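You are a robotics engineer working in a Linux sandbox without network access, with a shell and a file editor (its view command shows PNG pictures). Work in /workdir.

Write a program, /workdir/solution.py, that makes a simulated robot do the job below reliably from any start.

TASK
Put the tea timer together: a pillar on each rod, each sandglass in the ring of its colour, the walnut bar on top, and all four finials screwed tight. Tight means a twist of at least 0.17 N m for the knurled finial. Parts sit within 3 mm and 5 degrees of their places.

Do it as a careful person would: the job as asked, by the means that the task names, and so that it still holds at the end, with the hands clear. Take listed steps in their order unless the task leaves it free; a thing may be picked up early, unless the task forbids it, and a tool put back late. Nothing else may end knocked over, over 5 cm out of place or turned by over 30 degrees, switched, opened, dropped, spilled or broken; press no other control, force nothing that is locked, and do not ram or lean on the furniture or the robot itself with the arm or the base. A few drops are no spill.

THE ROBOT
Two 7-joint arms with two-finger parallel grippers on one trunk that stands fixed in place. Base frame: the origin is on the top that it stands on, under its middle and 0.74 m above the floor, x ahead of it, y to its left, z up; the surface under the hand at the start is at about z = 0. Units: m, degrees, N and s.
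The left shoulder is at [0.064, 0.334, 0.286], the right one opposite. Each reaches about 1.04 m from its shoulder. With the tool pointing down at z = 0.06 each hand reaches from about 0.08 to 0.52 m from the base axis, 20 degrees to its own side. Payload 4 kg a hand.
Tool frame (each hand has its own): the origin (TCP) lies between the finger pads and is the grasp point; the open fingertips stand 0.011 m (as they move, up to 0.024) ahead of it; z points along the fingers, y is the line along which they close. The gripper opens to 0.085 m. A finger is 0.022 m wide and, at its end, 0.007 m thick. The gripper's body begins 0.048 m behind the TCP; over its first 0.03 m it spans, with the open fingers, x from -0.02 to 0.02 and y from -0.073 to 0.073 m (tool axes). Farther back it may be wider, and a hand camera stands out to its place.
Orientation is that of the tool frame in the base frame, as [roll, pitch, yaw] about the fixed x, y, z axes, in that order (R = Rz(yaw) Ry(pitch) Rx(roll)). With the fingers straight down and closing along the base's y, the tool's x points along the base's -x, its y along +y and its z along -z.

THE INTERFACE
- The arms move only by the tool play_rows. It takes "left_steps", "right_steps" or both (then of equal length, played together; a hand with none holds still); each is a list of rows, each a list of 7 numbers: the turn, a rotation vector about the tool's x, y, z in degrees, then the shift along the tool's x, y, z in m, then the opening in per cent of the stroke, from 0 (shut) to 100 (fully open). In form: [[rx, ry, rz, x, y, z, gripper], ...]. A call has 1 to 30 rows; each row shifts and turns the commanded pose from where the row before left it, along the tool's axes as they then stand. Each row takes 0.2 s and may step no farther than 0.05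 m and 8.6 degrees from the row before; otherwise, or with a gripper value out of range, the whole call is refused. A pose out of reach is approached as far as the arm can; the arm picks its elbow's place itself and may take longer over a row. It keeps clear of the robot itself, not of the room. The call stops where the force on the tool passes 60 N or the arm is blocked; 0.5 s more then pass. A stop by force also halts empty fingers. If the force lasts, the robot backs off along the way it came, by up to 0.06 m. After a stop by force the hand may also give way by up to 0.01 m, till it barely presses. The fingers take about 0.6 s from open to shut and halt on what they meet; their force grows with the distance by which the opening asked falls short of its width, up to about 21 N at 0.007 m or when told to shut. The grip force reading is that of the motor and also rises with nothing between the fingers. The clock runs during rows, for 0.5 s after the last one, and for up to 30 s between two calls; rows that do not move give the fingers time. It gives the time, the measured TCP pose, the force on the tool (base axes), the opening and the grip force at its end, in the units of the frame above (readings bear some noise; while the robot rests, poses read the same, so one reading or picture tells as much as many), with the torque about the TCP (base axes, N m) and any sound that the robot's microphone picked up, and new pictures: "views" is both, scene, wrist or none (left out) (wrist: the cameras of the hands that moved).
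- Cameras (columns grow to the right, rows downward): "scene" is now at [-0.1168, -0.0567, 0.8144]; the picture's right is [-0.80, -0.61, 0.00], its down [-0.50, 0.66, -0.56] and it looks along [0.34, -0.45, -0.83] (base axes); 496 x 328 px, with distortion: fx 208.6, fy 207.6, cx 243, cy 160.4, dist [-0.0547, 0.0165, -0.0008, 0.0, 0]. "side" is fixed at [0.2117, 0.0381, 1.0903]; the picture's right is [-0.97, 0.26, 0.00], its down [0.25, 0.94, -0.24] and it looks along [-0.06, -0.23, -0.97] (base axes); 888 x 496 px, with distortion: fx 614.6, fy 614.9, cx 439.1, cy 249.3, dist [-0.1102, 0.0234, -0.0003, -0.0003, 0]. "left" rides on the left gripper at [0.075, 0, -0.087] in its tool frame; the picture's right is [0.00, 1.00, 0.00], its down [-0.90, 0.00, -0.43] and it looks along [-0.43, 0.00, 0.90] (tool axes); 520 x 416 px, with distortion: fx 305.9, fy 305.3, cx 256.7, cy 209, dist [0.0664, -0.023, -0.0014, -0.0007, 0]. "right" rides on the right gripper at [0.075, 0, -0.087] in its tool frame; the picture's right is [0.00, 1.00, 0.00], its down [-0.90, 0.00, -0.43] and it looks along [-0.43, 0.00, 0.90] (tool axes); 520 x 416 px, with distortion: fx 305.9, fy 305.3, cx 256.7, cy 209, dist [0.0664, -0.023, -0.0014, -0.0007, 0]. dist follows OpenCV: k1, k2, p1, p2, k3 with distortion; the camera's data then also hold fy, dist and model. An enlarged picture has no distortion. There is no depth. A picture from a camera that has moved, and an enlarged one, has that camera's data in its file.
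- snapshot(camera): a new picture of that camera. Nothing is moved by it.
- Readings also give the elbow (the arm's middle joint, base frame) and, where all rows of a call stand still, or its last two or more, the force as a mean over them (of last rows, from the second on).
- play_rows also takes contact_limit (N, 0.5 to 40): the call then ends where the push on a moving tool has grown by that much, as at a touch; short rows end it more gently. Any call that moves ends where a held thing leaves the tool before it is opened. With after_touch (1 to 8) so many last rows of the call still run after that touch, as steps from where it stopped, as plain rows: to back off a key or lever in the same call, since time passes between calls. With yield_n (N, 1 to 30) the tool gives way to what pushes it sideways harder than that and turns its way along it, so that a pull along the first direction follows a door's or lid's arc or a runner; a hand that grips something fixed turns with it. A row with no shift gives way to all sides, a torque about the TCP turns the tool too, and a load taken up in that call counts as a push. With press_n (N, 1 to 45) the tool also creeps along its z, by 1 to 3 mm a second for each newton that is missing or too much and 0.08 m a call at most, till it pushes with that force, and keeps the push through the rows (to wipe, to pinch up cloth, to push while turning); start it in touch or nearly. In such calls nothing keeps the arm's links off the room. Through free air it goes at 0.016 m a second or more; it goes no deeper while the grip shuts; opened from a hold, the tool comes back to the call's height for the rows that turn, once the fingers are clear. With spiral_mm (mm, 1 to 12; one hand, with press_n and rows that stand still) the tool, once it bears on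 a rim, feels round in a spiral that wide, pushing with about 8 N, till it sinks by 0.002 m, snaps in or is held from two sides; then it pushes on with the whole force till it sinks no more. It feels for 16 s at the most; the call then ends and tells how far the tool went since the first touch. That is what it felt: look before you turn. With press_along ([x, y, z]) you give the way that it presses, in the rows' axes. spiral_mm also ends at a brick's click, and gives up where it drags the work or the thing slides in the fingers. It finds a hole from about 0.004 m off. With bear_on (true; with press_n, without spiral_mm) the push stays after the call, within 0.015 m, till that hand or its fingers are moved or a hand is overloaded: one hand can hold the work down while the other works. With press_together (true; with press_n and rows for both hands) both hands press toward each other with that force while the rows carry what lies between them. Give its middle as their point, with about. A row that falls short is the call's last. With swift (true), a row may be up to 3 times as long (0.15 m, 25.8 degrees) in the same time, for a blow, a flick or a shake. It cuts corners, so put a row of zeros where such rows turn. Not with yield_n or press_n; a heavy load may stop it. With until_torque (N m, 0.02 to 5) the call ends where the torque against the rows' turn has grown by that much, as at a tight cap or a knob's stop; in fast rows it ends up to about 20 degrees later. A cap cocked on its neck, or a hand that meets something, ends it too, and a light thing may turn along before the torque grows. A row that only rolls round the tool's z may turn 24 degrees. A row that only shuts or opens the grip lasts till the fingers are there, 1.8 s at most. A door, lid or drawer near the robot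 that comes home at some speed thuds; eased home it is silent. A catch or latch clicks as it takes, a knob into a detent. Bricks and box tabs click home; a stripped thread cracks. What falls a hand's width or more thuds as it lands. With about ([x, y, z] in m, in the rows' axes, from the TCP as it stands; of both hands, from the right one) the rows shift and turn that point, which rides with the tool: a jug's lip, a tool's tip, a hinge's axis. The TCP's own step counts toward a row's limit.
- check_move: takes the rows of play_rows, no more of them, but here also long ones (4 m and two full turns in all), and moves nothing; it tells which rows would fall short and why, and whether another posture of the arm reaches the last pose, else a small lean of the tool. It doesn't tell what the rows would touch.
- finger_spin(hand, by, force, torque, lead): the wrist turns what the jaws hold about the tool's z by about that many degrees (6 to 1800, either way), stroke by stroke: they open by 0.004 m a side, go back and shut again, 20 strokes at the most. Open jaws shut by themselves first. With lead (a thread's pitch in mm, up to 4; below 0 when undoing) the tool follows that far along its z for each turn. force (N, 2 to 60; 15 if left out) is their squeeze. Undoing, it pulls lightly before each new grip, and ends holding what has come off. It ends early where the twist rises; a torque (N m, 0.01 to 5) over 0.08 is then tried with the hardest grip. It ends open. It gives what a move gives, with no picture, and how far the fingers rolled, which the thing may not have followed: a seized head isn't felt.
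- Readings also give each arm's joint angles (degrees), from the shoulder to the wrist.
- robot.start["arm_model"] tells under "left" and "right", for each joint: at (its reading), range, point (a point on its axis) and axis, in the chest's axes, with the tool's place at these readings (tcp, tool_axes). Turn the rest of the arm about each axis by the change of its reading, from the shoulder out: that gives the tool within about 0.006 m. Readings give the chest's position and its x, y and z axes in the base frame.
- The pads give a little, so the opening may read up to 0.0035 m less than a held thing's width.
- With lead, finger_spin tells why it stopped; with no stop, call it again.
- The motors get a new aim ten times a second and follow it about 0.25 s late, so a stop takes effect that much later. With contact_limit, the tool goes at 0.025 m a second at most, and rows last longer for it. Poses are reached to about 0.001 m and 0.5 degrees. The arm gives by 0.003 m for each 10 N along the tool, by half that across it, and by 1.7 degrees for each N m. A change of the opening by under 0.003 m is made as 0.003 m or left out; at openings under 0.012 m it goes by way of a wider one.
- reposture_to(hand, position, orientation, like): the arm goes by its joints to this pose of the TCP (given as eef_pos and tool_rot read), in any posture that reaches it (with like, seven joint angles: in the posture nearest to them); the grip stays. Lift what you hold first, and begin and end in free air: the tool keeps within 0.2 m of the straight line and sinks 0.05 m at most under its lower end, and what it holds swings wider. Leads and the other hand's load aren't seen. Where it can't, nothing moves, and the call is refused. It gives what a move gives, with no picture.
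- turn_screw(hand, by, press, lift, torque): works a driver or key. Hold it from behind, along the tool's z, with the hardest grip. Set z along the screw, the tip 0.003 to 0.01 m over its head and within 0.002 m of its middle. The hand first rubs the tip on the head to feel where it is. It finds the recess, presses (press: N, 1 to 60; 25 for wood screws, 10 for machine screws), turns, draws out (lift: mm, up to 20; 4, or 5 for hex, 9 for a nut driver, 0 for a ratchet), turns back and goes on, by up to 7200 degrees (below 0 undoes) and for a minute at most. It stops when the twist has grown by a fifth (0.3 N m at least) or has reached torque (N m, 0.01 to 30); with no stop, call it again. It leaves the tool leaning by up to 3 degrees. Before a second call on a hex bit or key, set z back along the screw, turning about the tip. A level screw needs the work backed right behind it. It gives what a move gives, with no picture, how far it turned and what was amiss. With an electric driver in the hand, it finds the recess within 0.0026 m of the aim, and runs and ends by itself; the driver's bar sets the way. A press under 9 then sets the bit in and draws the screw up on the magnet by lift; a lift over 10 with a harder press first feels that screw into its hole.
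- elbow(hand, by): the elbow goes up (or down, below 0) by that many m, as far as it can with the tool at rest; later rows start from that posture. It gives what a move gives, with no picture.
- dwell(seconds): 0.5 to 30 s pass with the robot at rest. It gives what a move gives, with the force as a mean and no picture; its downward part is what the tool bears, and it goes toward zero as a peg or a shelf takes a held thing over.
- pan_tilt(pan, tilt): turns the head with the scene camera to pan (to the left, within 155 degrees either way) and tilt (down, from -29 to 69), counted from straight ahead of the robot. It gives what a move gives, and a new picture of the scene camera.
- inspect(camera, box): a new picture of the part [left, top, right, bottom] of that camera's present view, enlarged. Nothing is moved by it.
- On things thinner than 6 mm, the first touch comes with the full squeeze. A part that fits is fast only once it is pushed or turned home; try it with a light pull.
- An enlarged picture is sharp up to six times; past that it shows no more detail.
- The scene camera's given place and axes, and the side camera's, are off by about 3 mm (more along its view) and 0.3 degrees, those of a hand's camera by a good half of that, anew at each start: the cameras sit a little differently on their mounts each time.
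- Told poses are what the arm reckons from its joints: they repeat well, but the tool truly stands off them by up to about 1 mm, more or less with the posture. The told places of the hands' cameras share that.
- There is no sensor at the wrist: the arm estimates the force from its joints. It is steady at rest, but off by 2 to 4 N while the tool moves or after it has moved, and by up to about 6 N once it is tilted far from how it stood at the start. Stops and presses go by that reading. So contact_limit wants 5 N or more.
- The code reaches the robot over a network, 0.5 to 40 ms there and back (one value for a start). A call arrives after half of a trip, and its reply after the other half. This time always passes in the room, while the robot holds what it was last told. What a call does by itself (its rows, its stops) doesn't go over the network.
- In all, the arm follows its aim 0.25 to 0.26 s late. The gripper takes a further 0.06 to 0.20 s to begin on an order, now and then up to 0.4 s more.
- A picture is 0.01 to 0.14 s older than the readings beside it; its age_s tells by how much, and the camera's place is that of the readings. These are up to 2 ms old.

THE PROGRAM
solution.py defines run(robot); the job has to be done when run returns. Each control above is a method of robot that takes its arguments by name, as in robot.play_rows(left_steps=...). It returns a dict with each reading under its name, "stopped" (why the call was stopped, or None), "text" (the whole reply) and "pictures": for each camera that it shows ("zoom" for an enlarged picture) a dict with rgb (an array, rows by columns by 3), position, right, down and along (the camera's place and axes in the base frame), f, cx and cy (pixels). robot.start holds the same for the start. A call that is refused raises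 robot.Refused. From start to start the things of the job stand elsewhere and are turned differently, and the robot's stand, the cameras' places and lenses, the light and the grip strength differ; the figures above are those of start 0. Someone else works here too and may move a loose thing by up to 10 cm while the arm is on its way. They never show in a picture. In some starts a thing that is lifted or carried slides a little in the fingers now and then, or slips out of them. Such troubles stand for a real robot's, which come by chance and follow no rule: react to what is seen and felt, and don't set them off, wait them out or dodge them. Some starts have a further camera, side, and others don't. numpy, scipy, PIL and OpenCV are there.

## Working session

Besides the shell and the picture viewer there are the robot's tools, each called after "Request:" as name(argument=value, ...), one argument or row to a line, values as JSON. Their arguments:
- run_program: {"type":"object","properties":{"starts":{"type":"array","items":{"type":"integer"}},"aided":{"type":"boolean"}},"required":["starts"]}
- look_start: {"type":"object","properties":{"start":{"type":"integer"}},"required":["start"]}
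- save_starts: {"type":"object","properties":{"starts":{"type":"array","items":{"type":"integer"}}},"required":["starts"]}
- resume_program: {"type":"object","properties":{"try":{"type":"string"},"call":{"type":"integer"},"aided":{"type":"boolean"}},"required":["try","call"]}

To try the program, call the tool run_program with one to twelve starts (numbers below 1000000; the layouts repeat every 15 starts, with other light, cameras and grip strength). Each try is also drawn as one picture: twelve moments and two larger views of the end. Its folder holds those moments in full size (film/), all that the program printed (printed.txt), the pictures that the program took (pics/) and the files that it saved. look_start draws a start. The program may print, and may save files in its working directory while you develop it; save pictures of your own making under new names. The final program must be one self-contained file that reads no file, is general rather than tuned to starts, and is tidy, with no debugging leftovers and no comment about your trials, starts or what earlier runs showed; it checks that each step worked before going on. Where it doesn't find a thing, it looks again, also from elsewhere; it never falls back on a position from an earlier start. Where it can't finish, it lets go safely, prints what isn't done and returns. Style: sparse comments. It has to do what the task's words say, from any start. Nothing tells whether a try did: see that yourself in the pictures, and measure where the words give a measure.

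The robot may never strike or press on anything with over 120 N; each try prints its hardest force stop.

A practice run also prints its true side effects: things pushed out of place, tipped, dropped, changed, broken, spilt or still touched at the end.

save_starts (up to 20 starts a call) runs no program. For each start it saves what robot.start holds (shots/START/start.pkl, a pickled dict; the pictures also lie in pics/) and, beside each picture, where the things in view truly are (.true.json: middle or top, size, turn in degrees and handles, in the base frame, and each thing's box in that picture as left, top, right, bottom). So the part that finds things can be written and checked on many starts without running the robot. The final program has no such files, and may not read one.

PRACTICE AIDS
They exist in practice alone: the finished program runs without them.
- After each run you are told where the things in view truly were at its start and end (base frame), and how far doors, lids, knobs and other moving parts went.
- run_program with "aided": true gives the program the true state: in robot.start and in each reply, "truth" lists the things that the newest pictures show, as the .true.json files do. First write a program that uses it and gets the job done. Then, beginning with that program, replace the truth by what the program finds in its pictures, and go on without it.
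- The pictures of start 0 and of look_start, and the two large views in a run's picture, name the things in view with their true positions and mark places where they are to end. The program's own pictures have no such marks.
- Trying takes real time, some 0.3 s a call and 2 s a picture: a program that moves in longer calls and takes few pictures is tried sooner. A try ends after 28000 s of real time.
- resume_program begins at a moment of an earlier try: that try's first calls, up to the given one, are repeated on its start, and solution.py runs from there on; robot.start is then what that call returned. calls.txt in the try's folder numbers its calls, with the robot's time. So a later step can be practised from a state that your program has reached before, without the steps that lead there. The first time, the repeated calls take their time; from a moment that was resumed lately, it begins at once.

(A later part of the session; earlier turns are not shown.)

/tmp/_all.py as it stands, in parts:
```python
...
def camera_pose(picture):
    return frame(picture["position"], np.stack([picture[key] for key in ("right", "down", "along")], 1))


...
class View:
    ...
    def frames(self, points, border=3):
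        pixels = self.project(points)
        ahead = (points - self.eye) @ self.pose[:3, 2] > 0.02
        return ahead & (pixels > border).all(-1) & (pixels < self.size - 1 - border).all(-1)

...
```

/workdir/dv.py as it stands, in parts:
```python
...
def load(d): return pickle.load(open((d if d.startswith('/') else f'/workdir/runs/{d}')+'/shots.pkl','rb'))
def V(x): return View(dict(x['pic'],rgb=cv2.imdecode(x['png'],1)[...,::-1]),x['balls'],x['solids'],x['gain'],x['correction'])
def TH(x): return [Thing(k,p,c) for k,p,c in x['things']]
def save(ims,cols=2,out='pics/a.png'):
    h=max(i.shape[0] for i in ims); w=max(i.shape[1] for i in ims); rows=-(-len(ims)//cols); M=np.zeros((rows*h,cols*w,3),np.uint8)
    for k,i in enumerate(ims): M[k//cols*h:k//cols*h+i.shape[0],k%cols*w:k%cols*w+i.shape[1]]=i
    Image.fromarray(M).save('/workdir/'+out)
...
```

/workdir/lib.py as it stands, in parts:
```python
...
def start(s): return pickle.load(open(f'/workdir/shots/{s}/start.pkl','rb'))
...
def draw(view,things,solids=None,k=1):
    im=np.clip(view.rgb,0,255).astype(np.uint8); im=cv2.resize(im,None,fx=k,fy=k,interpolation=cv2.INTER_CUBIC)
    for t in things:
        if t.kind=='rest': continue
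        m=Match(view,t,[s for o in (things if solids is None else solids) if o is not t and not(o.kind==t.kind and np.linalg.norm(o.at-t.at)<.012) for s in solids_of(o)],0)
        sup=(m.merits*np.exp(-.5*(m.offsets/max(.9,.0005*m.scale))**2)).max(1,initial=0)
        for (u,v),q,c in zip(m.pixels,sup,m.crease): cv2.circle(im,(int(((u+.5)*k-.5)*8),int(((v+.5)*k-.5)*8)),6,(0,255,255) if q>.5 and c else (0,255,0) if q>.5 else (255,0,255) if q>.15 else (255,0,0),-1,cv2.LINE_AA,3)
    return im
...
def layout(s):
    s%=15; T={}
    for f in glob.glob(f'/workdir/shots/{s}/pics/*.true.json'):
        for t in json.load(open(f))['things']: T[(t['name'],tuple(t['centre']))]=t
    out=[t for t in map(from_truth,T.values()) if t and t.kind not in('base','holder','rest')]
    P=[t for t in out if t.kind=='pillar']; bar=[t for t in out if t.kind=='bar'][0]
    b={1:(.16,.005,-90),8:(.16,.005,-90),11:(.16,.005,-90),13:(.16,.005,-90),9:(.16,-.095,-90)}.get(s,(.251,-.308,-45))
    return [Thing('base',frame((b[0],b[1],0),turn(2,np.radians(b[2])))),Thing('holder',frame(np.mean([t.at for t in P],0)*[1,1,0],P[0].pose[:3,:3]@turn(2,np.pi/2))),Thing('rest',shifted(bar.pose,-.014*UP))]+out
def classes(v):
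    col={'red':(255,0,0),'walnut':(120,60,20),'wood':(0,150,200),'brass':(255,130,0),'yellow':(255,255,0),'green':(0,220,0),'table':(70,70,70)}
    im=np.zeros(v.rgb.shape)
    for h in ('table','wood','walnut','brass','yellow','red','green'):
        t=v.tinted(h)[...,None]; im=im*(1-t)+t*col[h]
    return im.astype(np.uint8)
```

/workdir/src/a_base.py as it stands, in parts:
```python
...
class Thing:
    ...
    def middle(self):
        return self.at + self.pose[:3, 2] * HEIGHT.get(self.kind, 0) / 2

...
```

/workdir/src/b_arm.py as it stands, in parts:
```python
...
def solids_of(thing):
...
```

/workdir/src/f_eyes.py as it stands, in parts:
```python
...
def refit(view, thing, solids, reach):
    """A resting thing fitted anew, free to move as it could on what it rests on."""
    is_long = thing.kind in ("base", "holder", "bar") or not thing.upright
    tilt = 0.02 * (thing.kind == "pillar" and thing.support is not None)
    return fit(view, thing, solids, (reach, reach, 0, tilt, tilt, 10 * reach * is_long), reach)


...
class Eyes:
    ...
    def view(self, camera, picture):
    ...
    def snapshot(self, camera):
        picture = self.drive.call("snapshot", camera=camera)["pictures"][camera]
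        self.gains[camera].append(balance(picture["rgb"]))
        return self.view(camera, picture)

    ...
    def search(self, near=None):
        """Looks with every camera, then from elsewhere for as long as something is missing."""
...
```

```bash
cd /workdir && cat > solution.py <<'EOF'
import numpy as np
L=open('log.txt','w')
def log(*a): print(*a,file=L,flush=True)
def run(robot):
    def fin():
        r=robot.snapshot(camera='right'); T=r['truth']
        f=[t for t in T if 'finial' in t['name'] and t['centre'][2]>0.1]
        return (f[0]['yaw'],f[0]['centre'][2]) if f else None
    def show(tag,r,t=True): log(tag,r['time_s'],'z',r['right_eef_pos'][2],'yaw',r['right_tool_rot'][2],'Fz',r['right_ft_force'][2],'T',r['right_torque'][2],'gap',r['right_finger_gap'],'gf',r['right_gripper_force'],'STOP' if r['stopped'] else '',r.get('fingers rolled',''),r.get('strokes',''),fin() if t else '')
    def rows(rs,**k): return robot.play_rows(right_steps=rs,**k)
    y0=robot.start['right_tool_rot'][2]
    def back(r):
        d=(y0-r['right_tool_rot'][2]+60)%360-60; n=int(abs(d)/22)+1
        return rows([[0,0,-d/n,0,0,0,45]]*n)
    out=[]
    for tq in (0.03,0.06,0.09,0.12,0.16):
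        o=[]
        for k in range(3):
            r=rows([[0,0,10,0,0,0,45]]*14,until_torque=tq); o.append(round((y0-r['right_tool_rot'][2]+60)%360-60)); back(r)
        log('free',tq,o)
    for f in (2,4,8,15):
        r=robot.finger_spin(hand='right',by=120,force=f); show(f'weak{f}',r); back(r)
    show('up',rows([[0,0,0,0,0,-0.007,45]]))
    show('shut',rows([[0,0,0,0,0,0,0]]))
    for i in range(11): show(f'push{i}',rows([[0,0,0,0,0,0.001,0]]),False)
    show('open',rows([[0,0,0,0,0,0,45]]),False)
    show('home',rows([[0,0,0,0,0,-0.004,45]]))
    for step in (5,20):
        for tq in (0.12,0.16,0.2,0.24,0.3):
            rows([[0,0,0,0,0,0,0]]); r=rows([[0,0,step,0,0,0,0]]*(100//step),until_torque=tq); show(f'until{tq}/{step}',r)
            back(rows([[0,0,0,0,0,0,45]]))
    for k in range(3):
        rows([[0,0,0,0,0,0,0]]); r=rows([[0,0,50,0,0,0,0]]*2,swift=True) if k else rows([[0,0,24,0,0,0,0]]*5); show('swift',r)
        back(rows([[0,0,0,0,0,0,45]]))
EOF
```

```text
(no output)
```

Request:
resume_program(
  try="013_start0",
  call=344,
  aided=true,
)

```text
start 0: the program crashed; ended at 799 s after 117 calls; force stops 0; side effects: timer finial is still touched; picture: runs/015_start0/film.png
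truly, at the start (base frame, m): brass pillar middle [0.069, -0.222, 0.055], turned -41.0 degrees; brass pillar middle [0.108, -0.178, 0.055], turned -41.0 degrees; brass pillar middle [0.146, -0.135, 0.055], turned -41.0 degrees; brass pillar middle [0.184, -0.091, 0.055], turned -41.0 degrees; green sandglass middle [0.135, -0.03, 0.048], turned -67.0 degrees; yellow sandglass middle [-0.08, -0.229, 0.048], turned -60.0 degrees; red sandglass middle [0.03, -0.125, 0.048], turned -44.0 degrees; walnut top bar middle [0.482, -0.443, 0.021], turned -53.0 degrees; knurled finial middle [0.33, -0.534, 0.013], turned -64.0 degrees; knurled finial middle [0.437, -0.581, 0.013], turned -29.0 degrees; knurled finial middle [0.266, -0.465, 0.013], turned -46.0 degrees; knurled finial middle [0.306, -0.594, 0.013], turned -58.0 degrees; bar rest middle [0.482, -0.443, 0.007], turned -53.0 degrees; marble timer base middle [0.251, -0.308, 0.067], turned -45.0 degrees
truly, at the end (base frame, m): brass pillar middle [0.272, -0.33, 0.067], turned -176.0 degrees; brass pillar middle [0.23, -0.288, 0.067], turned -146.0 degrees; brass pillar middle [0.187, -0.246, 0.067], turned 34.0 degrees; brass pillar middle [0.315, -0.372, 0.066], turned -116.0 degrees; green sandglass middle [0.208, -0.267, 0.065], turned -36.0 degrees; yellow sandglass middle [0.251, -0.309, 0.065], turned 30.0 degrees; red sandglass middle [0.292, -0.351, 0.065], turned -134.0 degrees; walnut top bar middle [0.251, -0.308, 0.116], turned -45.0 degrees; knurled finial middle [0.33, -0.534, 0.013], turned -64.0 degrees; knurled finial middle [0.437, -0.581, 0.013], turned -29.0 degrees; knurled finial middle [0.266, -0.465, 0.013], turned -46.0 degrees; knurled finial middle [0.314, -0.372, 0.135], turned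 -89.0 degrees; marble timer base middle [0.251, -0.309, 0.067], turned -45.0 degrees; bar rest middle [0.482, -0.443, 0.007], turned -53.0 degrees; pillar holder middle [0.127, -0.157, 0.016], turned -41.0 degrees
Traceback (most recent call last):
  File "solution.py", line 33, in run
    rows([[0,0,0,0,0,0,0]]); r=rows([[0,0,50,0,0,0,0]]*2,swift=True) if k else rows([[0,0,24,0,0,0,0]]*5); show('swift',r)
                               ~~~~^^^^^^^^^^^^^^^^^^^^^^^^^^^^^^^^^
  File "solution.py", line 10, in rows
    def rows(rs,**k): return robot.play_rows(right_steps=rs,**k)
                             ~~~~~~~~~~~~~~~^^^^^^^^^^^^^^^^^^^^
Refused: row 1 steps farther than a row can; nothing moved
```

```bash
cd /workdir && cat runs/015_start0/log.txt; grep -o "gripper_force[^,]*" runs/003_start1/printed.txt | head -5; grep -n " gf " runs/003_start1/printed.txt | head -5 | cut -c1-200
```

```text
free 0.03 [7, 2, 3]
free 0.06 [4, 63, 55]
free 0.09 [15, 5, 140]
free 0.12 [7, 29, 13]
free 0.16 [127, 18, 140]
weak2 658.6 z 0.147 yaw 10.5 Fz -1.2 T -0.1 gap 0.0379 gf 0.1  120.0 3 (-54.0, 0.135)
weak4 681.0 z 0.1473 yaw -47.7 Fz -0.9 T -0.08 gap 0.0379 gf 0.0  120.0 4 (-69.0, 0.135)
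weak8 704.5 z 0.1473 yaw -46.8 Fz -2.2 T 0.0 gap 0.0379 gf 0.1  120.0 4 (-74.0, 0.135)
weak15 728.4 z 0.1475 yaw -48.3 Fz -1.6 T 0.05 gap 0.0379 gf 0.0  120.0 4 (-77.0, 0.135)
up 731.0 z 0.155 yaw 71.0 Fz -3.3 T 0.02 gap 0.0379 gf 0.1    (-77.0, 0.135)
shut 732.2 z 0.1554 yaw 71.0 Fz -2.8 T -0.05 gap 0.0248 gf 20.2    (-77.0, 0.135)
push0 732.9 z 0.1553 yaw 71.0 Fz 0.7 T 0.01 gap 0.0248 gf 21.3    
push1 733.6 z 0.1553 yaw 71.1 Fz 3.7 T 0.01 gap 0.0248 gf 20.9    
push2 734.3 z 0.1553 yaw 71.1 Fz 6.1 T 0.02 gap 0.0248 gf 21.1    
push3 735.0 z 0.1552 yaw 71.1 Fz 8.4 T 0.02 gap 0.0248 gf 20.9    
push4 735.7 z 0.1539 yaw 71.1 Fz 9.2 T 0.04 gap 0.0248 gf 20.8    
push5 736.4 z 0.153 yaw 71.1 Fz 9.5 T 0.06 gap 0.0248 gf 20.3    
push6 737.1 z 0.1516 yaw 71.0 Fz 10.2 T -0.03 gap 0.0248 gf 20.7    
push7 737.8 z 0.1506 yaw 71.0 Fz 10.3 T -0.01 gap 0.0248 gf 20.5    
push8 738.5 z 0.1505 yaw 71.0 Fz 10.3 T 0.0 gap 0.0248 gf 20.7    
push9 739.2 z 0.1493 yaw 71.0 Fz 11.0 T 0.01 gap 0.0248 gf 20.9    
push10 739.9 z 0.1483 yaw 70.9 Fz 10.9 T 0.01 gap 0.0248 gf 21.0    
open 741.3 z 0.1483 yaw 70.9 Fz -0.9 T 0.01 gap 0.0379 gf 0.0    
home 742.0 z 0.1481 yaw 70.9 Fz -1.2 T -0.04 gap 0.0379 gf 0.0    (-77.0, 0.135)
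until0.12/5 743.8 z 0.1481 yaw 67.8 Fz -1.2 T -0.1 gap 0.0248 gf 21.3 STOP   (-77.0, 0.135)
until0.16/5 747.5 z 0.1479 yaw 68.1 Fz -0.6 T -0.18 gap 0.0248 gf 20.6 STOP   (-77.0, 0.135)
until0.2/5 751.5 z 0.1478 yaw 68.1 Fz -1.6 T -0.12 gap 0.0248 gf 20.8 STOP   (-77.0, 0.135)
until0.24/5 755.4 z 0.148 yaw 65.8 Fz -1.5 T -0.05 gap 0.0248 gf 20.8 STOP   (-77.0, 0.135)
until0.3/5 763.5 z 0.1475 yaw -29.0 Fz -1.9 T 0.14 gap 0.0252 gf 21.1    (-77.0, 0.135)
until0.12/20 768.0 z 0.1476 yaw 69.2 Fz -2.9 T -0.03 gap 0.0248 gf 20.4 STOP   (-77.0, 0.135)
until0.16/20 773.0 z 0.1474 yaw -29.6 Fz -1.2 T 0.19 gap 0.0248 gf 20.6    (-82.0, 0.135)
until0.2/20 777.9 z 0.1474 yaw 56.9 Fz -0.2 T -0.05 gap 0.0248 gf 20.6 STOP   (-83.0, 0.135)
until0.24/20 783.3 z 0.1476 yaw -29.4 Fz -1.7 T 0.07 gap 0.0252 gf 20.7    (-85.0, 0.136)
until0.3/20 789.4 z 0.1473 yaw 34.1 Fz -0.1 T -0.27 gap 0.0248 gf 21.2 STOP   (-87.0, 0.135)
swift 794.4 z 0.1478 yaw -49.5 Fz -1.1 T 0.21 gap 0.0252 gf 20.9    (-89.0, 0.136)
gripper_force'
gripper_force'
gripper_force: 0.1
gripper_force: 0.2
gripper_force': 0.1
```

```bash
cd /workdir && cat > solution.py <<'EOF'
import numpy as np
from scipy.spatial.transform import Rotation as R
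L=open('log.txt','w')
def log(*a): print(*a,file=L,flush=True)
def run(robot):
    S={'r':robot.start}
    def fin():
        T=robot.snapshot(camera='right')['truth']
        return [t for t in T if 'finial' in t['name'] and t['centre'][2]>0.1][0]['yaw']
    def rows(rs,**k): S['r']=robot.play_rows(right_steps=rs,**k); return S['r']
    def shift(d):
        M=R.from_euler('xyz',S['r']['right_tool_rot'],degrees=True).as_matrix(); rows([[0,0,0,*(M.T@np.array(d)).tolist(),45]])
    def stroke(step=20,n=4):
        rows([[0,0,0,0,0,0,0]]); r=rows([[0,0,step,0,0,0,0]]*n); a=step*n; k=int(a/23)+1
        rows([[0,0,0,0,0,0,45]]+[[0,0,-a/k,0,0,0,45]]*k)
        return f"{fin():.0f}(z{r['right_eef_pos'][2]*1e3:.1f} g{r['right_finger_gap']*1e3:.1f} F{np.round(r['right_ft_force']).astype(int).tolist()} T{r['right_torque'][2]})"
    shift([0,0,0.002])
    log('z+2',[stroke() for _ in range(4)])
    shift([0.002,0,0]); log('z+2 x+2',[stroke() for _ in range(3)])
    shift([-0.002,0.002,0]); log('z+2 y+2',[stroke() for _ in range(3)])
    shift([0,-0.002,-0.002]); log('z0',[stroke() for _ in range(3)])
    for k in (1,2,3):
        shift([0,0,-0.001]); log(f'z-{k}',[stroke() for _ in range(3)])
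    shift([0,0,0.002])
    for tq in (0.19,0.22):
        y0=S['r']['right_tool_rot'][2]
        r=S['r']=robot.finger_spin(hand='right',by=60,torque=tq); log('spin',tq,r['fingers rolled'],r['strokes'],r['stopped'],fin(),r['right_eef_pos'])
        d=(y0-r['right_tool_rot'][2]+60)%360-60; n=int(abs(d)/22)+1; rows([[0,0,-d/n,0,0,0,45]]*n)
EOF
```

```text
(no output)
```

Request:
resume_program(
  try="013_start0",
  call=344,
  aided=true,
)

```text
start 0: the program ran to its end; ended at 731 s after 102 calls; force stops 0; side effects: none; picture: runs/016_start0/film.png
truly, at the start (base frame, m): brass pillar middle [0.069, -0.222, 0.055], turned -41.0 degrees; brass pillar middle [0.108, -0.178, 0.055], turned -41.0 degrees; brass pillar middle [0.146, -0.135, 0.055], turned -41.0 degrees; brass pillar middle [0.184, -0.091, 0.055], turned -41.0 degrees; green sandglass middle [0.135, -0.03, 0.048], turned -67.0 degrees; yellow sandglass middle [-0.08, -0.229, 0.048], turned -60.0 degrees; red sandglass middle [0.03, -0.125, 0.048], turned -44.0 degrees; walnut top bar middle [0.482, -0.443, 0.021], turned -53.0 degrees; knurled finial middle [0.33, -0.534, 0.013], turned -64.0 degrees; knurled finial middle [0.437, -0.581, 0.013], turned -29.0 degrees; knurled finial middle [0.266, -0.465, 0.013], turned -46.0 degrees; knurled finial middle [0.306, -0.594, 0.013], turned -58.0 degrees; bar rest middle [0.482, -0.443, 0.007], turned -53.0 degrees; marble timer base middle [0.251, -0.308, 0.067], turned -45.0 degrees
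truly, at the end (base frame, m): brass pillar middle [0.272, -0.33, 0.067], turned -176.0 degrees; brass pillar middle [0.23, -0.288, 0.067], turned -146.0 degrees; brass pillar middle [0.187, -0.246, 0.067], turned 34.0 degrees; brass pillar middle [0.315, -0.372, 0.066], turned -116.0 degrees; green sandglass middle [0.208, -0.267, 0.065], turned -36.0 degrees; yellow sandglass middle [0.251, -0.309, 0.065], turned 30.0 degrees; red sandglass middle [0.292, -0.351, 0.065], turned -134.0 degrees; walnut top bar middle [0.251, -0.308, 0.116], turned -45.0 degrees; knurled finial middle [0.33, -0.534, 0.013], turned -64.0 degrees; knurled finial middle [0.437, -0.581, 0.013], turned -29.0 degrees; knurled finial middle [0.266, -0.465, 0.013], turned -46.0 degrees; knurled finial middle [0.314, -0.372, 0.135], turned -92.0 degrees; marble timer base middle [0.251, -0.309, 0.067], turned -45.0 degrees; bar rest middle [0.482, -0.443, 0.007], turned -53.0 degrees; pillar holder middle [0.127, -0.157, 0.016], turned -41.0 degrees
```

```bash
cd /workdir && cat runs/016_start0/log.txt | tr -d "'"
```

```text
z+2 [-47(z149.1 g24.8 F[2, -2, -2] T0.07), -56(z150.0 g24.8 F[1, -2, -1] T0.14), -57(z149.8 g24.8 F[0, -2, -2] T0.0), -57(z150.2 g24.8 F[0, -4, -1] T0.22)]
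z+2 x+2 [-57(z149.8 g24.8 F[0, -4, -3] T0.09), -57(z149.8 g24.8 F[1, -3, -2] T0.26), -58(z150.0 g24.8 F[-1, -4, -1] T0.08)]
z+2 y+2 [-58(z150.7 g24.8 F[0, -5, 0] T0.29), -58(z150.5 g24.8 F[1, -7, -2] T0.1), -58(z150.5 g24.8 F[3, -6, -1] T0.07)]
z0 [-58(z147.7 g24.8 F[2, -3, -2] T0.23), -59(z147.9 g24.8 F[1, -2, -1] T0.0), -59(z148.0 g24.8 F[0, -3, -1] T0.03)]
z-1 [-68(z147.4 g24.8 F[0, -1, -1] T0.24), -73(z147.4 g24.8 F[-1, -3, -3] T0.17), -76(z147.3 g24.8 F[1, -2, -2] T0.14)]
z-2 [-81(z147.0 g24.8 F[1, -2, -1] T0.18), -84(z146.8 g24.8 F[1, -2, -2] T0.12), -87(z147.1 g24.8 F[0, -3, -2] T0.13)]
z-3 [-89(z147.0 g24.8 F[2, -1, 1] T0.09), -90(z146.8 g24.8 F[2, -3, 0] T0.16), -92(z146.8 g24.8 F[-1, -2, 2] T0.14)]
spin 0.19 13.0 2 the twist at the wrist rose to the torque asked for -92.0 [0.316, -0.3714, 0.1475]
spin 0.22 60.0 1 None -92.0 [0.3163, -0.372, 0.1474]
```

```bash
cd /workdir && python3 - <<'EOF'
s=open('solution.py').read()
s=s[:s.index("    shift([0,0,0.002])\n")]+'''    def undo(step=20,n=4):
        a=step*n; k=int(a/23)+1
        rows([[0,0,a/k,0,0,0,45]]*k); rows([[0,0,0,0,0,0,0]]); r=rows([[0,0,-step,0,0,0,0]]*n); rows([[0,0,0,0,0,0,45]])
        return f"{fin():.0f}(z{r['right_eef_pos'][2]*1e3:.1f} T{r['right_torque'][2]})"
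    shift([0,0,0.002])
    log('tighten',[stroke() for _ in range(3)])
    log('undo',[undo() for _ in range(3)])
    log('tighten',[stroke() for _ in range(4)])
    shift([0,0,-0.0045]); log('pressed',[stroke() for _ in range(4)])
    shift([0,0,0.0045]); log('clear',[stroke() for _ in range(1)])
    log('undo',[undo() for _ in range(4)])
    log('tighten',[stroke() for _ in range(3)])
'''
s=s.replace("F{np.round(r['right_ft_force']).astype(int).tolist()} ","F{r['right_ft_force'][2]} ")
open('solution.py','w').write(s)
EOF
```

```text
(no output)
```

Request:
resume_program(
  try="013_start0",
  call=344,
  aided=true,
)

```text
start 0: the program ran to its end; ended at 709 s after 98 calls; force stops 0; side effects: none; picture: runs/017_start0/film.png
truly, at the start (base frame, m): brass pillar middle [0.069, -0.222, 0.055], turned -41.0 degrees; brass pillar middle [0.108, -0.178, 0.055], turned -41.0 degrees; brass pillar middle [0.146, -0.135, 0.055], turned -41.0 degrees; brass pillar middle [0.184, -0.091, 0.055], turned -41.0 degrees; green sandglass middle [0.135, -0.03, 0.048], turned -67.0 degrees; yellow sandglass middle [-0.08, -0.229, 0.048], turned -60.0 degrees; red sandglass middle [0.03, -0.125, 0.048], turned -44.0 degrees; walnut top bar middle [0.482, -0.443, 0.021], turned -53.0 degrees; knurled finial middle [0.33, -0.534, 0.013], turned -64.0 degrees; knurled finial middle [0.437, -0.581, 0.013], turned -29.0 degrees; knurled finial middle [0.266, -0.465, 0.013], turned -46.0 degrees; knurled finial middle [0.306, -0.594, 0.013], turned -58.0 degrees; bar rest middle [0.482, -0.443, 0.007], turned -53.0 degrees; marble timer base middle [0.251, -0.308, 0.067], turned -45.0 degrees
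truly, at the end (base frame, m): brass pillar middle [0.273, -0.329, 0.067], turned -176.0 degrees; brass pillar middle [0.231, -0.288, 0.067], turned -145.0 degrees; brass pillar middle [0.188, -0.246, 0.067], turned 34.0 degrees; brass pillar middle [0.316, -0.372, 0.066], turned -116.0 degrees; green sandglass middle [0.208, -0.267, 0.065], turned -36.0 degrees; yellow sandglass middle [0.252, -0.309, 0.065], turned 30.0 degrees; red sandglass middle [0.293, -0.351, 0.065], turned -134.0 degrees; walnut top bar middle [0.252, -0.308, 0.116], turned -45.0 degrees; knurled finial middle [0.33, -0.534, 0.013], turned -64.0 degrees; knurled finial middle [0.437, -0.581, 0.013], turned -29.0 degrees; knurled finial middle [0.266, -0.465, 0.013], turned -46.0 degrees; knurled finial middle [0.315, -0.372, 0.135], turned -86.0 degrees; marble timer base middle [0.251, -0.309, 0.067], turned -45.0 degrees; bar rest middle [0.482, -0.443, 0.007], turned -53.0 degrees; pillar holder middle [0.127, -0.157, 0.016], turned -41.0 degrees
```

```bash
cd /workdir && cat runs/017_start0/log.txt | tr -d "'"
```

```text
tighten [-47(z149.1 g24.8 F-2.0 T0.07), -56(z150.0 g24.8 F-0.9 T0.15), -56(z149.9 g24.8 F-1.6 T-0.02)]
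undo [15(z151.4 T-0.02), 95(z151.1 T0.16), 175(z150.8 T0.06)]
tighten [96(z149.7 g24.8 F-2.0 T0.19), 16(z149.4 g24.8 F-0.9 T0.03), -55(z150.1 g24.8 F-1.8 T0.3), -57(z149.9 g24.8 F-1.4 T0.08)]
pressed [-73(z146.8 g24.8 F0.8 T0.15), -80(z146.9 g24.8 F0.7 T0.12), -83(z146.8 g24.8 F0.0 T0.16), -87(z147.1 g24.8 F1.8 T0.06)]
clear [-87(z150.0 g24.8 F-1.7 T-0.11)]
undo [-86(z151.8 T-0.19), -86(z152.1 T-0.05), -86(z152.3 T-0.07), -86(z152.1 T0.01)]
tighten [-86(z149.9 g24.8 F-2.9 T0.14), -86(z149.9 g24.8 F-1.9 T0.24), -86(z150.0 g24.8 F-2.6 T0.02)]
```

```bash
cd /workdir
grep -n "choose =\|take =\|track .*glass" runs/013_start1/log.txt | sed -n '18,40p' | cut -c1-170; echo; n=$(grep -n "base is not where" runs/013_start9/log.txt | head -1 | cut -d: -f1); sed -n "$((n-16)),$((n+1))p" runs/013_start9/log.txt | cut -c1-170
```

```text
294:  track yellow sandglass True sc 0.61/1.00 at [ 0.0141  0.1962 -0.    ] d [-0.6 -0.4 -0. ] tilt 0.0
306:< take = True
333:< choose = (<pillar [0.0887 0.1859 0.012 ] tilt 0.8 yaw -0.2 sc 0.38/0.73>, plan(right,cost 0.8,lean 0), slot(pillar,-0.09), None)
343:  track yellow sandglass True sc 0.57/0.86 at [ 0.014   0.1964 -0.    ] d [-0.1  0.3 -0. ] tilt 0.0
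344:  track red sandglass True sc 0.76/0.67 at [ 0.219   0.3416 -0.    ] d [ 4.3  2.1 -0. ] tilt 0.0
346:  track green sandglass True sc 0.75/1.00 at [ 0.1414  0.3773 -0.    ] d [-0.3 -2.9 -0. ] tilt 0.0
356:< take = True
384:< choose = (<red sandglass [ 0.219   0.3416 -0.    ] tilt 0.0 yaw -0.0 sc 0.88/1.00>, plan(right,cost 0.9,lean 10), slot(glass,0.06), None)
394:  track red sandglass True sc 0.83/1.00 at [ 0.2187  0.3421 -0.    ] d [-0.3  0.5 -0. ] tilt 0.0
395:  track green sandglass True sc 0.80/1.00 at [ 0.141  0.378 -0.   ] d [-0.4  0.7 -0. ] tilt 0.0
396:  track red sandglass True sc 0.83/1.00 at [ 0.2187  0.3421 -0.    ] d [-0.  0. -0.] tilt 0.0
399:  track red sandglass True sc 0.66/1.00 at [ 0.2186  0.3412 -0.    ] d [-0. -1. -0.] tilt 0.0
406:< take = True
435:< choose = (<yellow sandglass [ 0.014   0.1964 -0.    ] tilt 0.0 yaw 0.0 sc 0.54/1.00>, plan(right,cost 1.9,lean 20), slot(glass,0.0), None)
441:  track yellow sandglass True sc 0.46/1.00 at [ 0.0141  0.1961 -0.    ] d [ 0.2 -0.3 -0. ] tilt 0.0
442:  track yellow sandglass True sc 0.46/1.00 at [ 0.0141  0.1961 -0.    ] d [ 0. -0. -0.] tilt 0.0
445:  track yellow sandglass False sc 0.31/1.00 at [ 0.0141  0.1961 -0.    ] d [0. 0. 0.] tilt 0.0
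447:< take = False
449:< choose = (<yellow sandglass [ 0.0141  0.1961 -0.    ] tilt 0.0 yaw 0.0 sc 0.54/1.00>, plan(right,cost 1.9,lean 20), slot(glass,0.0), None)
455:  track yellow sandglass True sc 0.46/1.00 at [ 0.014  0.196 -0.   ] d [-0.1 -0.1 -0. ] tilt 0.0
456:  track yellow sandglass True sc 0.46/1.00 at [ 0.014  0.196 -0.   ] d [ 0. -0. -0.] tilt 0.0
459:  track yellow sandglass False sc 0.32/1.00 at [ 0.014  0.196 -0.   ] d [0. 0. 0.] tilt 0.0
461:< take = False

  > approach(right, stop([ 0.16  -0.179  0.155],cost 0.9))
    < way_to(right, [ 1.2776  0.382   0.      2.0837 -0.1757  1.309  -0.1897]) = ([ 2.1869  0.2862  0.096   2.2969 -0.0681  1.2584 -0.0209], [ 2.0899 -0.0252  0.069   2.2
    361 reposture_to r 727.7 [-0.0046, -0.1899, 0.2225] [176.2, 16.9, 126.7] F [1.5, -0.1, -1.8] T -0.1 gap 0.0249   [120.0, -1.3, -3.6, 128.2, 4.9, 69.9, 1.3]
    362 reposture_to r 729.3 [0.0525, -0.225, 0.1923] [169.8, 31.1, 90.5] F [0.2, 1.3, -1.4] T -0.22 gap 0.0249   [99.3, 10.4, -4.7, 131.4, 4.1, 70.8, -13.3]
    363 reposture_to r 731.2 [0.1603, -0.1789, 0.1846] [-179.6, 37.1, 90.1] F [0.3, -0.1, -2.5] T -0.27 gap 0.0249   [72.0, 21.9, -1.2, 119.4, 10.5, 75.1, 10.6]
  > sight_base(right)
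    view81 call 365 right
    track base False sc 0.65/0.05 at [ 0.1603 -0.0953  0.    ] d [0. 0. 0.] tilt 0.0 yaw -90.00
    366 reposture_to r 732.9 [0.0701, -0.1783, 0.185] [-179.7, 37.1, 90.1] F [1.6, 0.9, -1.6] T -0.31 gap 0.0249   [89.5, 20.3, 2.1, 122.0, 0.7, 74.8, 2.4]
    view82 call 367 right
    track base False sc 0.71/0.05 at [ 0.1603 -0.0953  0.    ] d [0. 0. 0.] tilt 0.0 yaw -90.00
    368 play_rows r 734.3 [0.1605, -0.1791, 0.1841] [-179.6, 37.2, 90.0] F [-0.8, 0.2, -2.0] T -0.17 gap 0.0249   
    369 reposture_to r 735.9 [0.2511, -0.1794, 0.184] [-179.6, 37.1, 90.1] F [-0.3, 0.9, -2.1] T -0.2 gap 0.0249   [59.1, 25.4, -1.3, 113.0, 18.1, 75.8, 19.6]
    view83 call 370 right
    track base False sc 0.73/0.05 at [ 0.1603 -0.0953  0.    ] d [0. 0. 0.] tilt 0.0 yaw -90.00
    371 play_rows r 737.3 [0.1596, -0.179, 0.1848] [-179.7, 37.1, 90.1] F [1.7, 0.1, -1.6] T -0.41 gap 0.0249   
  < sight_base raised Trouble('the base is not where it was')
  EVENT Trouble the base is not where it was
```

```bash
cd /workdir && sed -n '440,446p' runs/013_start1/log.txt | cut -c1-120 | grep view; python3 - <<'EOF'
from dv import *
S=load('013_start1'); import re
L=open('runs/013_start1/log.txt').read().split('\n')[438:447]
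n=[int(re.search(r'view(\d+)',l)[1]) for l in L if 'view' in l]
ims=[]
for k in n: v=V(S[k]); ims+=[draw(v,TH(S[k]))]
ims+=[classes(V(S[n[-1]]))]
S=load('013_start9')
ims+=[draw(V(S[k]),TH(S[k])) for k in (81,82)]+[np.clip(V(S[83]).rgb,0,255).astype(np.uint8)]
save(ims,3)
EOF
```

```text
  view57 call 193 right
  view58 call 195 right
```

View /workdir/pics/a.png

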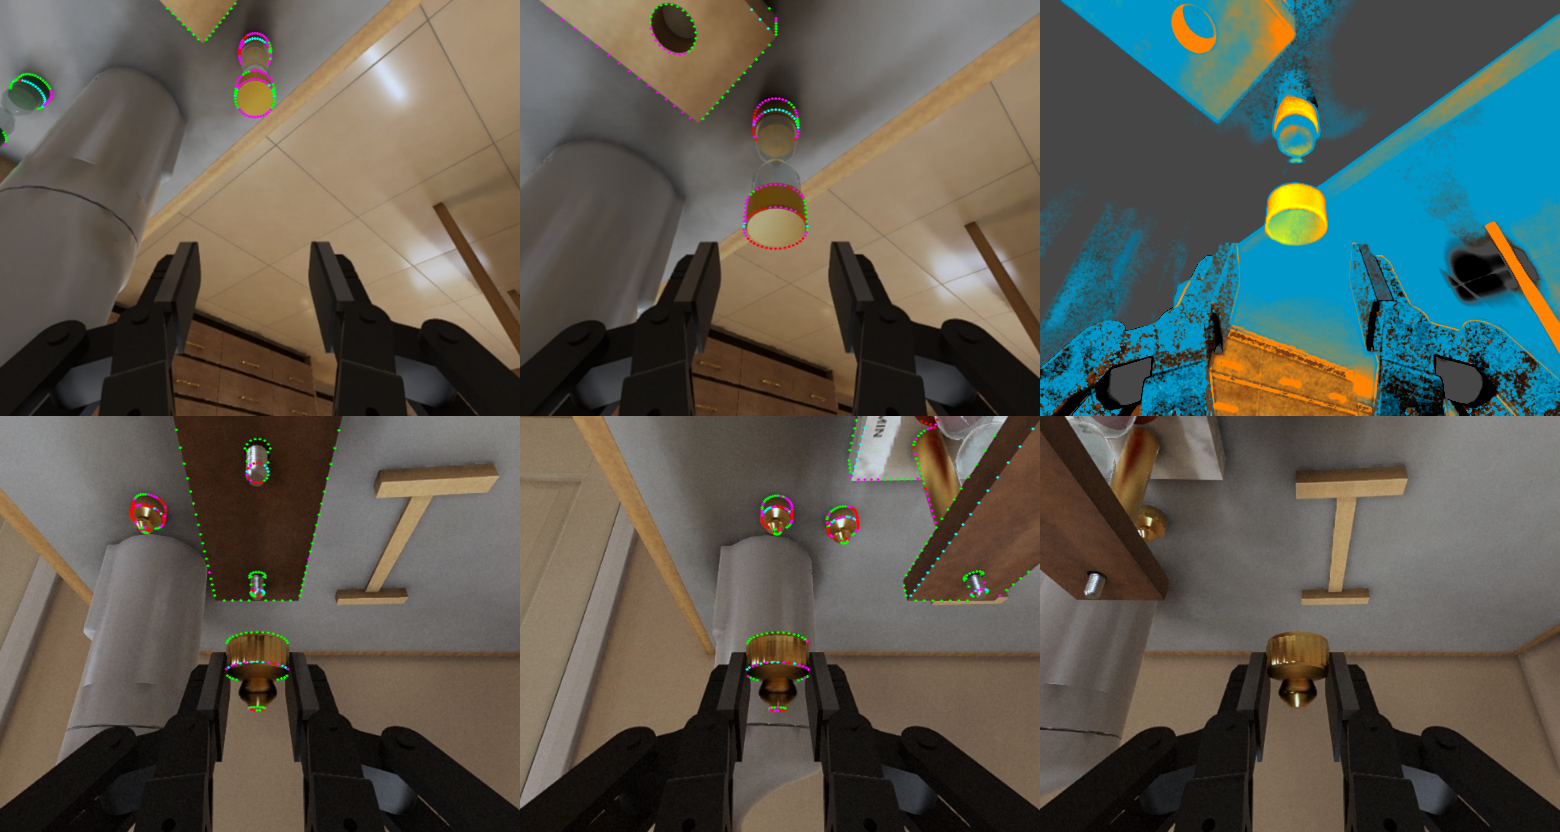

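```bash
cd /workdir && grep -n "clutter\|choose =\|EVENT\|> look_at" runs/013_start9/log.txt | sed 's/  */ /g' | cut -c1-150 | tail -42; cat > t5.py <<'EOF'
from dv import *
import collections
R=collections.defaultdict(list)
for d in sys.argv[1:]:
    S=load(d); s=int(d.split('start')[1]); T0=[t for t in layout(s) if t.kind in WIDTH]
    for x in S:
        if x['camera'] not in('left','right') or x['tag'] in('search','calibrate'): continue
        v=None; th=TH(x)
        for t in T0:
            if np.linalg.norm(t.middle-camera_pose(x['pic'])[:3,3])>0.45: continue
            there=[o for o in th if o.kind==t.kind and np.linalg.norm(o.at-t.at)<0.01]
            if any(o.kind==t.kind and 0.01<np.linalg.norm(o.at-t.at)<0.04 for o in th): continue
            v=v or V(x)
            if not v.frames(t.middle[None])[0]: continue
            sol=[q for o in th if o not in there for q in solids_of(o)]
            t.support=t if t.kind=='pillar' else None
            a=refit(v,t,sol,0.003)
            if a.seen>0.25: R[t.kind+t.colour,bool(there)].append(a.score)
for k in sorted(R): print(k,len(R[k]),np.percentile(R[k],[0,5,50,95,100]).round(2))
EOF
python3 t5.py 013_start0 013_start1 013_start2 013_start9
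```

```text
22: missing [] clutter 2056 [0.1s]
24: missing [] clutter 2056 [0.1s]
39: missing [] clutter 2056 [0.3s]
44: missing [] clutter 2056 [0.3s]
51: missing [] clutter 2056 [0.4s]
64: missing [] clutter 2056 [0.4s]
72: missing [] clutter 2056 [0.3s]
80: missing [] clutter 2056 [0.4s]
83:< choose = (<pillar [0.1185 0.1576 0.012 ] tilt 0.1 yaw 175.7 sc 0.35/0.75>, plan(right,cost 0.2,lean 0), slot(pillar,-0.03), None)
132:< choose = (<pillar [0.0607 0.1589 0.012 ] tilt 0.1 yaw 175.7 sc 0.36/0.75>, plan(right,cost 0.3,lean 0), slot(pillar,-0.09), None)
175:< choose = (<pillar [0.2341 0.1455 0.012 ] tilt 0.1 yaw 175.7 sc 0.55/0.73>, plan(left,cost 0.4,lean 0), slot(pillar,0.09), None)
228: > look_at([ 0.1604 -0.1849 0.067 ], ([ 0.18 -0.2569 0.3245]))
234:< choose = (<pillar [0.1775 0.1511 0.012 ] tilt 0.5 yaw 175.3 sc 0.36/0.73>, plan(left,cost 0.7,lean 10), slot(pillar,0.03), None)
280:< choose = (<green sandglass [ 0.3087 0.1737 -0. ] tilt 0.0 yaw -0.0 sc 0.83/1.00>, plan(left,cost 0.0,lean 0), slot(glass,-0.06), None)
324:< choose = (<red sandglass [ 0.1942 0.2693 -0. ] tilt 0.0 yaw 0.0 sc 0.72/1.00>, plan(right,cost 1.0,lean 10), slot(glass,0.06), None)
373: > look_at([ 0.1596 -0.1562 0.0655], ([ 0.1802 -0.0703 0.3246]))
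379:< choose = (<yellow sandglass [ 0.0352 0.2467 -0. ] tilt 0.0 yaw -0.0 sc 0.71/1.00>, plan(left,cost 6.0,lean 30), slot(glass,0.0), None)
420: EVENT jam yellow sandglass 5.2
437:< choose = (<walnut bar [ 0.2936 -0.3008 0.014 ] tilt 0.0 yaw 92.2 sc 0.92/1.00>, plan(left,cost 0.3,lean 0), slot(bar,0), None)
498:< choose = (<finial [ 0.0645 -0.1885 -0. ] tilt 0.0 yaw 0.0 sc 0.82/1.00>, plan(left,cost 1.6,lean 10), slot(finial,-0.09), None) [1.1s]
618:< choose = (<finial [ 0.0208 -0.2597 0. ] tilt 0.0 yaw -0.0 sc 0.73/1.00>, plan(right,cost 9.3,lean 40), slot(finial,0.09), None) [1.8s]
662: EVENT Trouble the base is not where it was
696: missing [] clutter 0 [0.3s]
698: missing [] clutter 1176 [0.2s]
700: missing [] clutter 1917 [0.1s]
704: missing [] clutter 3880 [0.2s]
706:< choose = (<finial [ 0.2609 -0.1405 0. ] tilt 0.0 yaw 90.1 sc 0.73/1.00>, plan(left,cost 1.2,lean 0), slot(finial,0.03), None) [1.1s]
832:< choose = (<finial [ 0.0695 -0.2557 -0. ] tilt 0.0 yaw -0.0 sc 0.73/1.00>, plan(right,cost 15.8,lean 50), slot(finial,-0.03), None) [1.0s]
845: > look_at([ 0.0695 -0.2557 0.013 ], ([ 0.0683 -0.1309 0.1827]))
852:< choose = (<finial [ 0.0671 -0.2551 -0. ] tilt 0.0 yaw -0.0 sc 0.73/1.00>, plan(right,cost 13.3,lean 40), slot(finial,0.09), None)
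884: EVENT Trouble the base is not where it was
916: missing [] clutter 0 [0.2s]
918: missing [] clutter 1146 [0.1s]
920: missing [] clutter 2680 [0.1s]
923: missing [] clutter 2680 [0.1s]
925:< choose = (<finial [ 0.0607 -0.1789 0. ] tilt 0.0 yaw 90.1 sc 0.73/1.00>, plan(left,cost 1.5,lean 0), slot(finial,-0.03), None)
1082:EVENT Trouble no way was found to bring a finial to its place
1091: missing [] clutter 271 [0.3s]
1093: missing [] clutter 2956 [0.2s]
1095: missing [] clutter 2935 [0.1s]
1097: missing [] clutter 2905 [0.1s]
1100:EVENT Trouble no way was found to bring a finial to its place
('bar', False) 20 [0.02 0.03 0.06 0.08 0.09]
('bar', True) 21 [0.79 0.8  0.84 0.89 0.89]
('finial', False) 62 [0.   0.   0.02 0.09 0.18]
('finial', True) 263 [0.33 0.52 0.72 0.81 0.88]
('glassgreen', False) 20 [0.   0.   0.01 0.09 0.89]
('glassgreen', True) 58 [0.46 0.55 0.77 0.8  0.85]
('glassred', False) 12 [0.   0.   0.01 0.02 0.02]
('glassred', True) 46 [0.55 0.59 0.75 0.82 0.83]
('glassyellow', False) 3 [0.   0.   0.01 0.02 0.02]
('glassyellow', True) 86 [0.31 0.33 0.48 0.72 0.77]
('pillar', False) 274 [0.   0.03 0.09 0.18 0.27]
('pillar', True) 108 [0.11 0.49 0.72 0.81 0.88]
```

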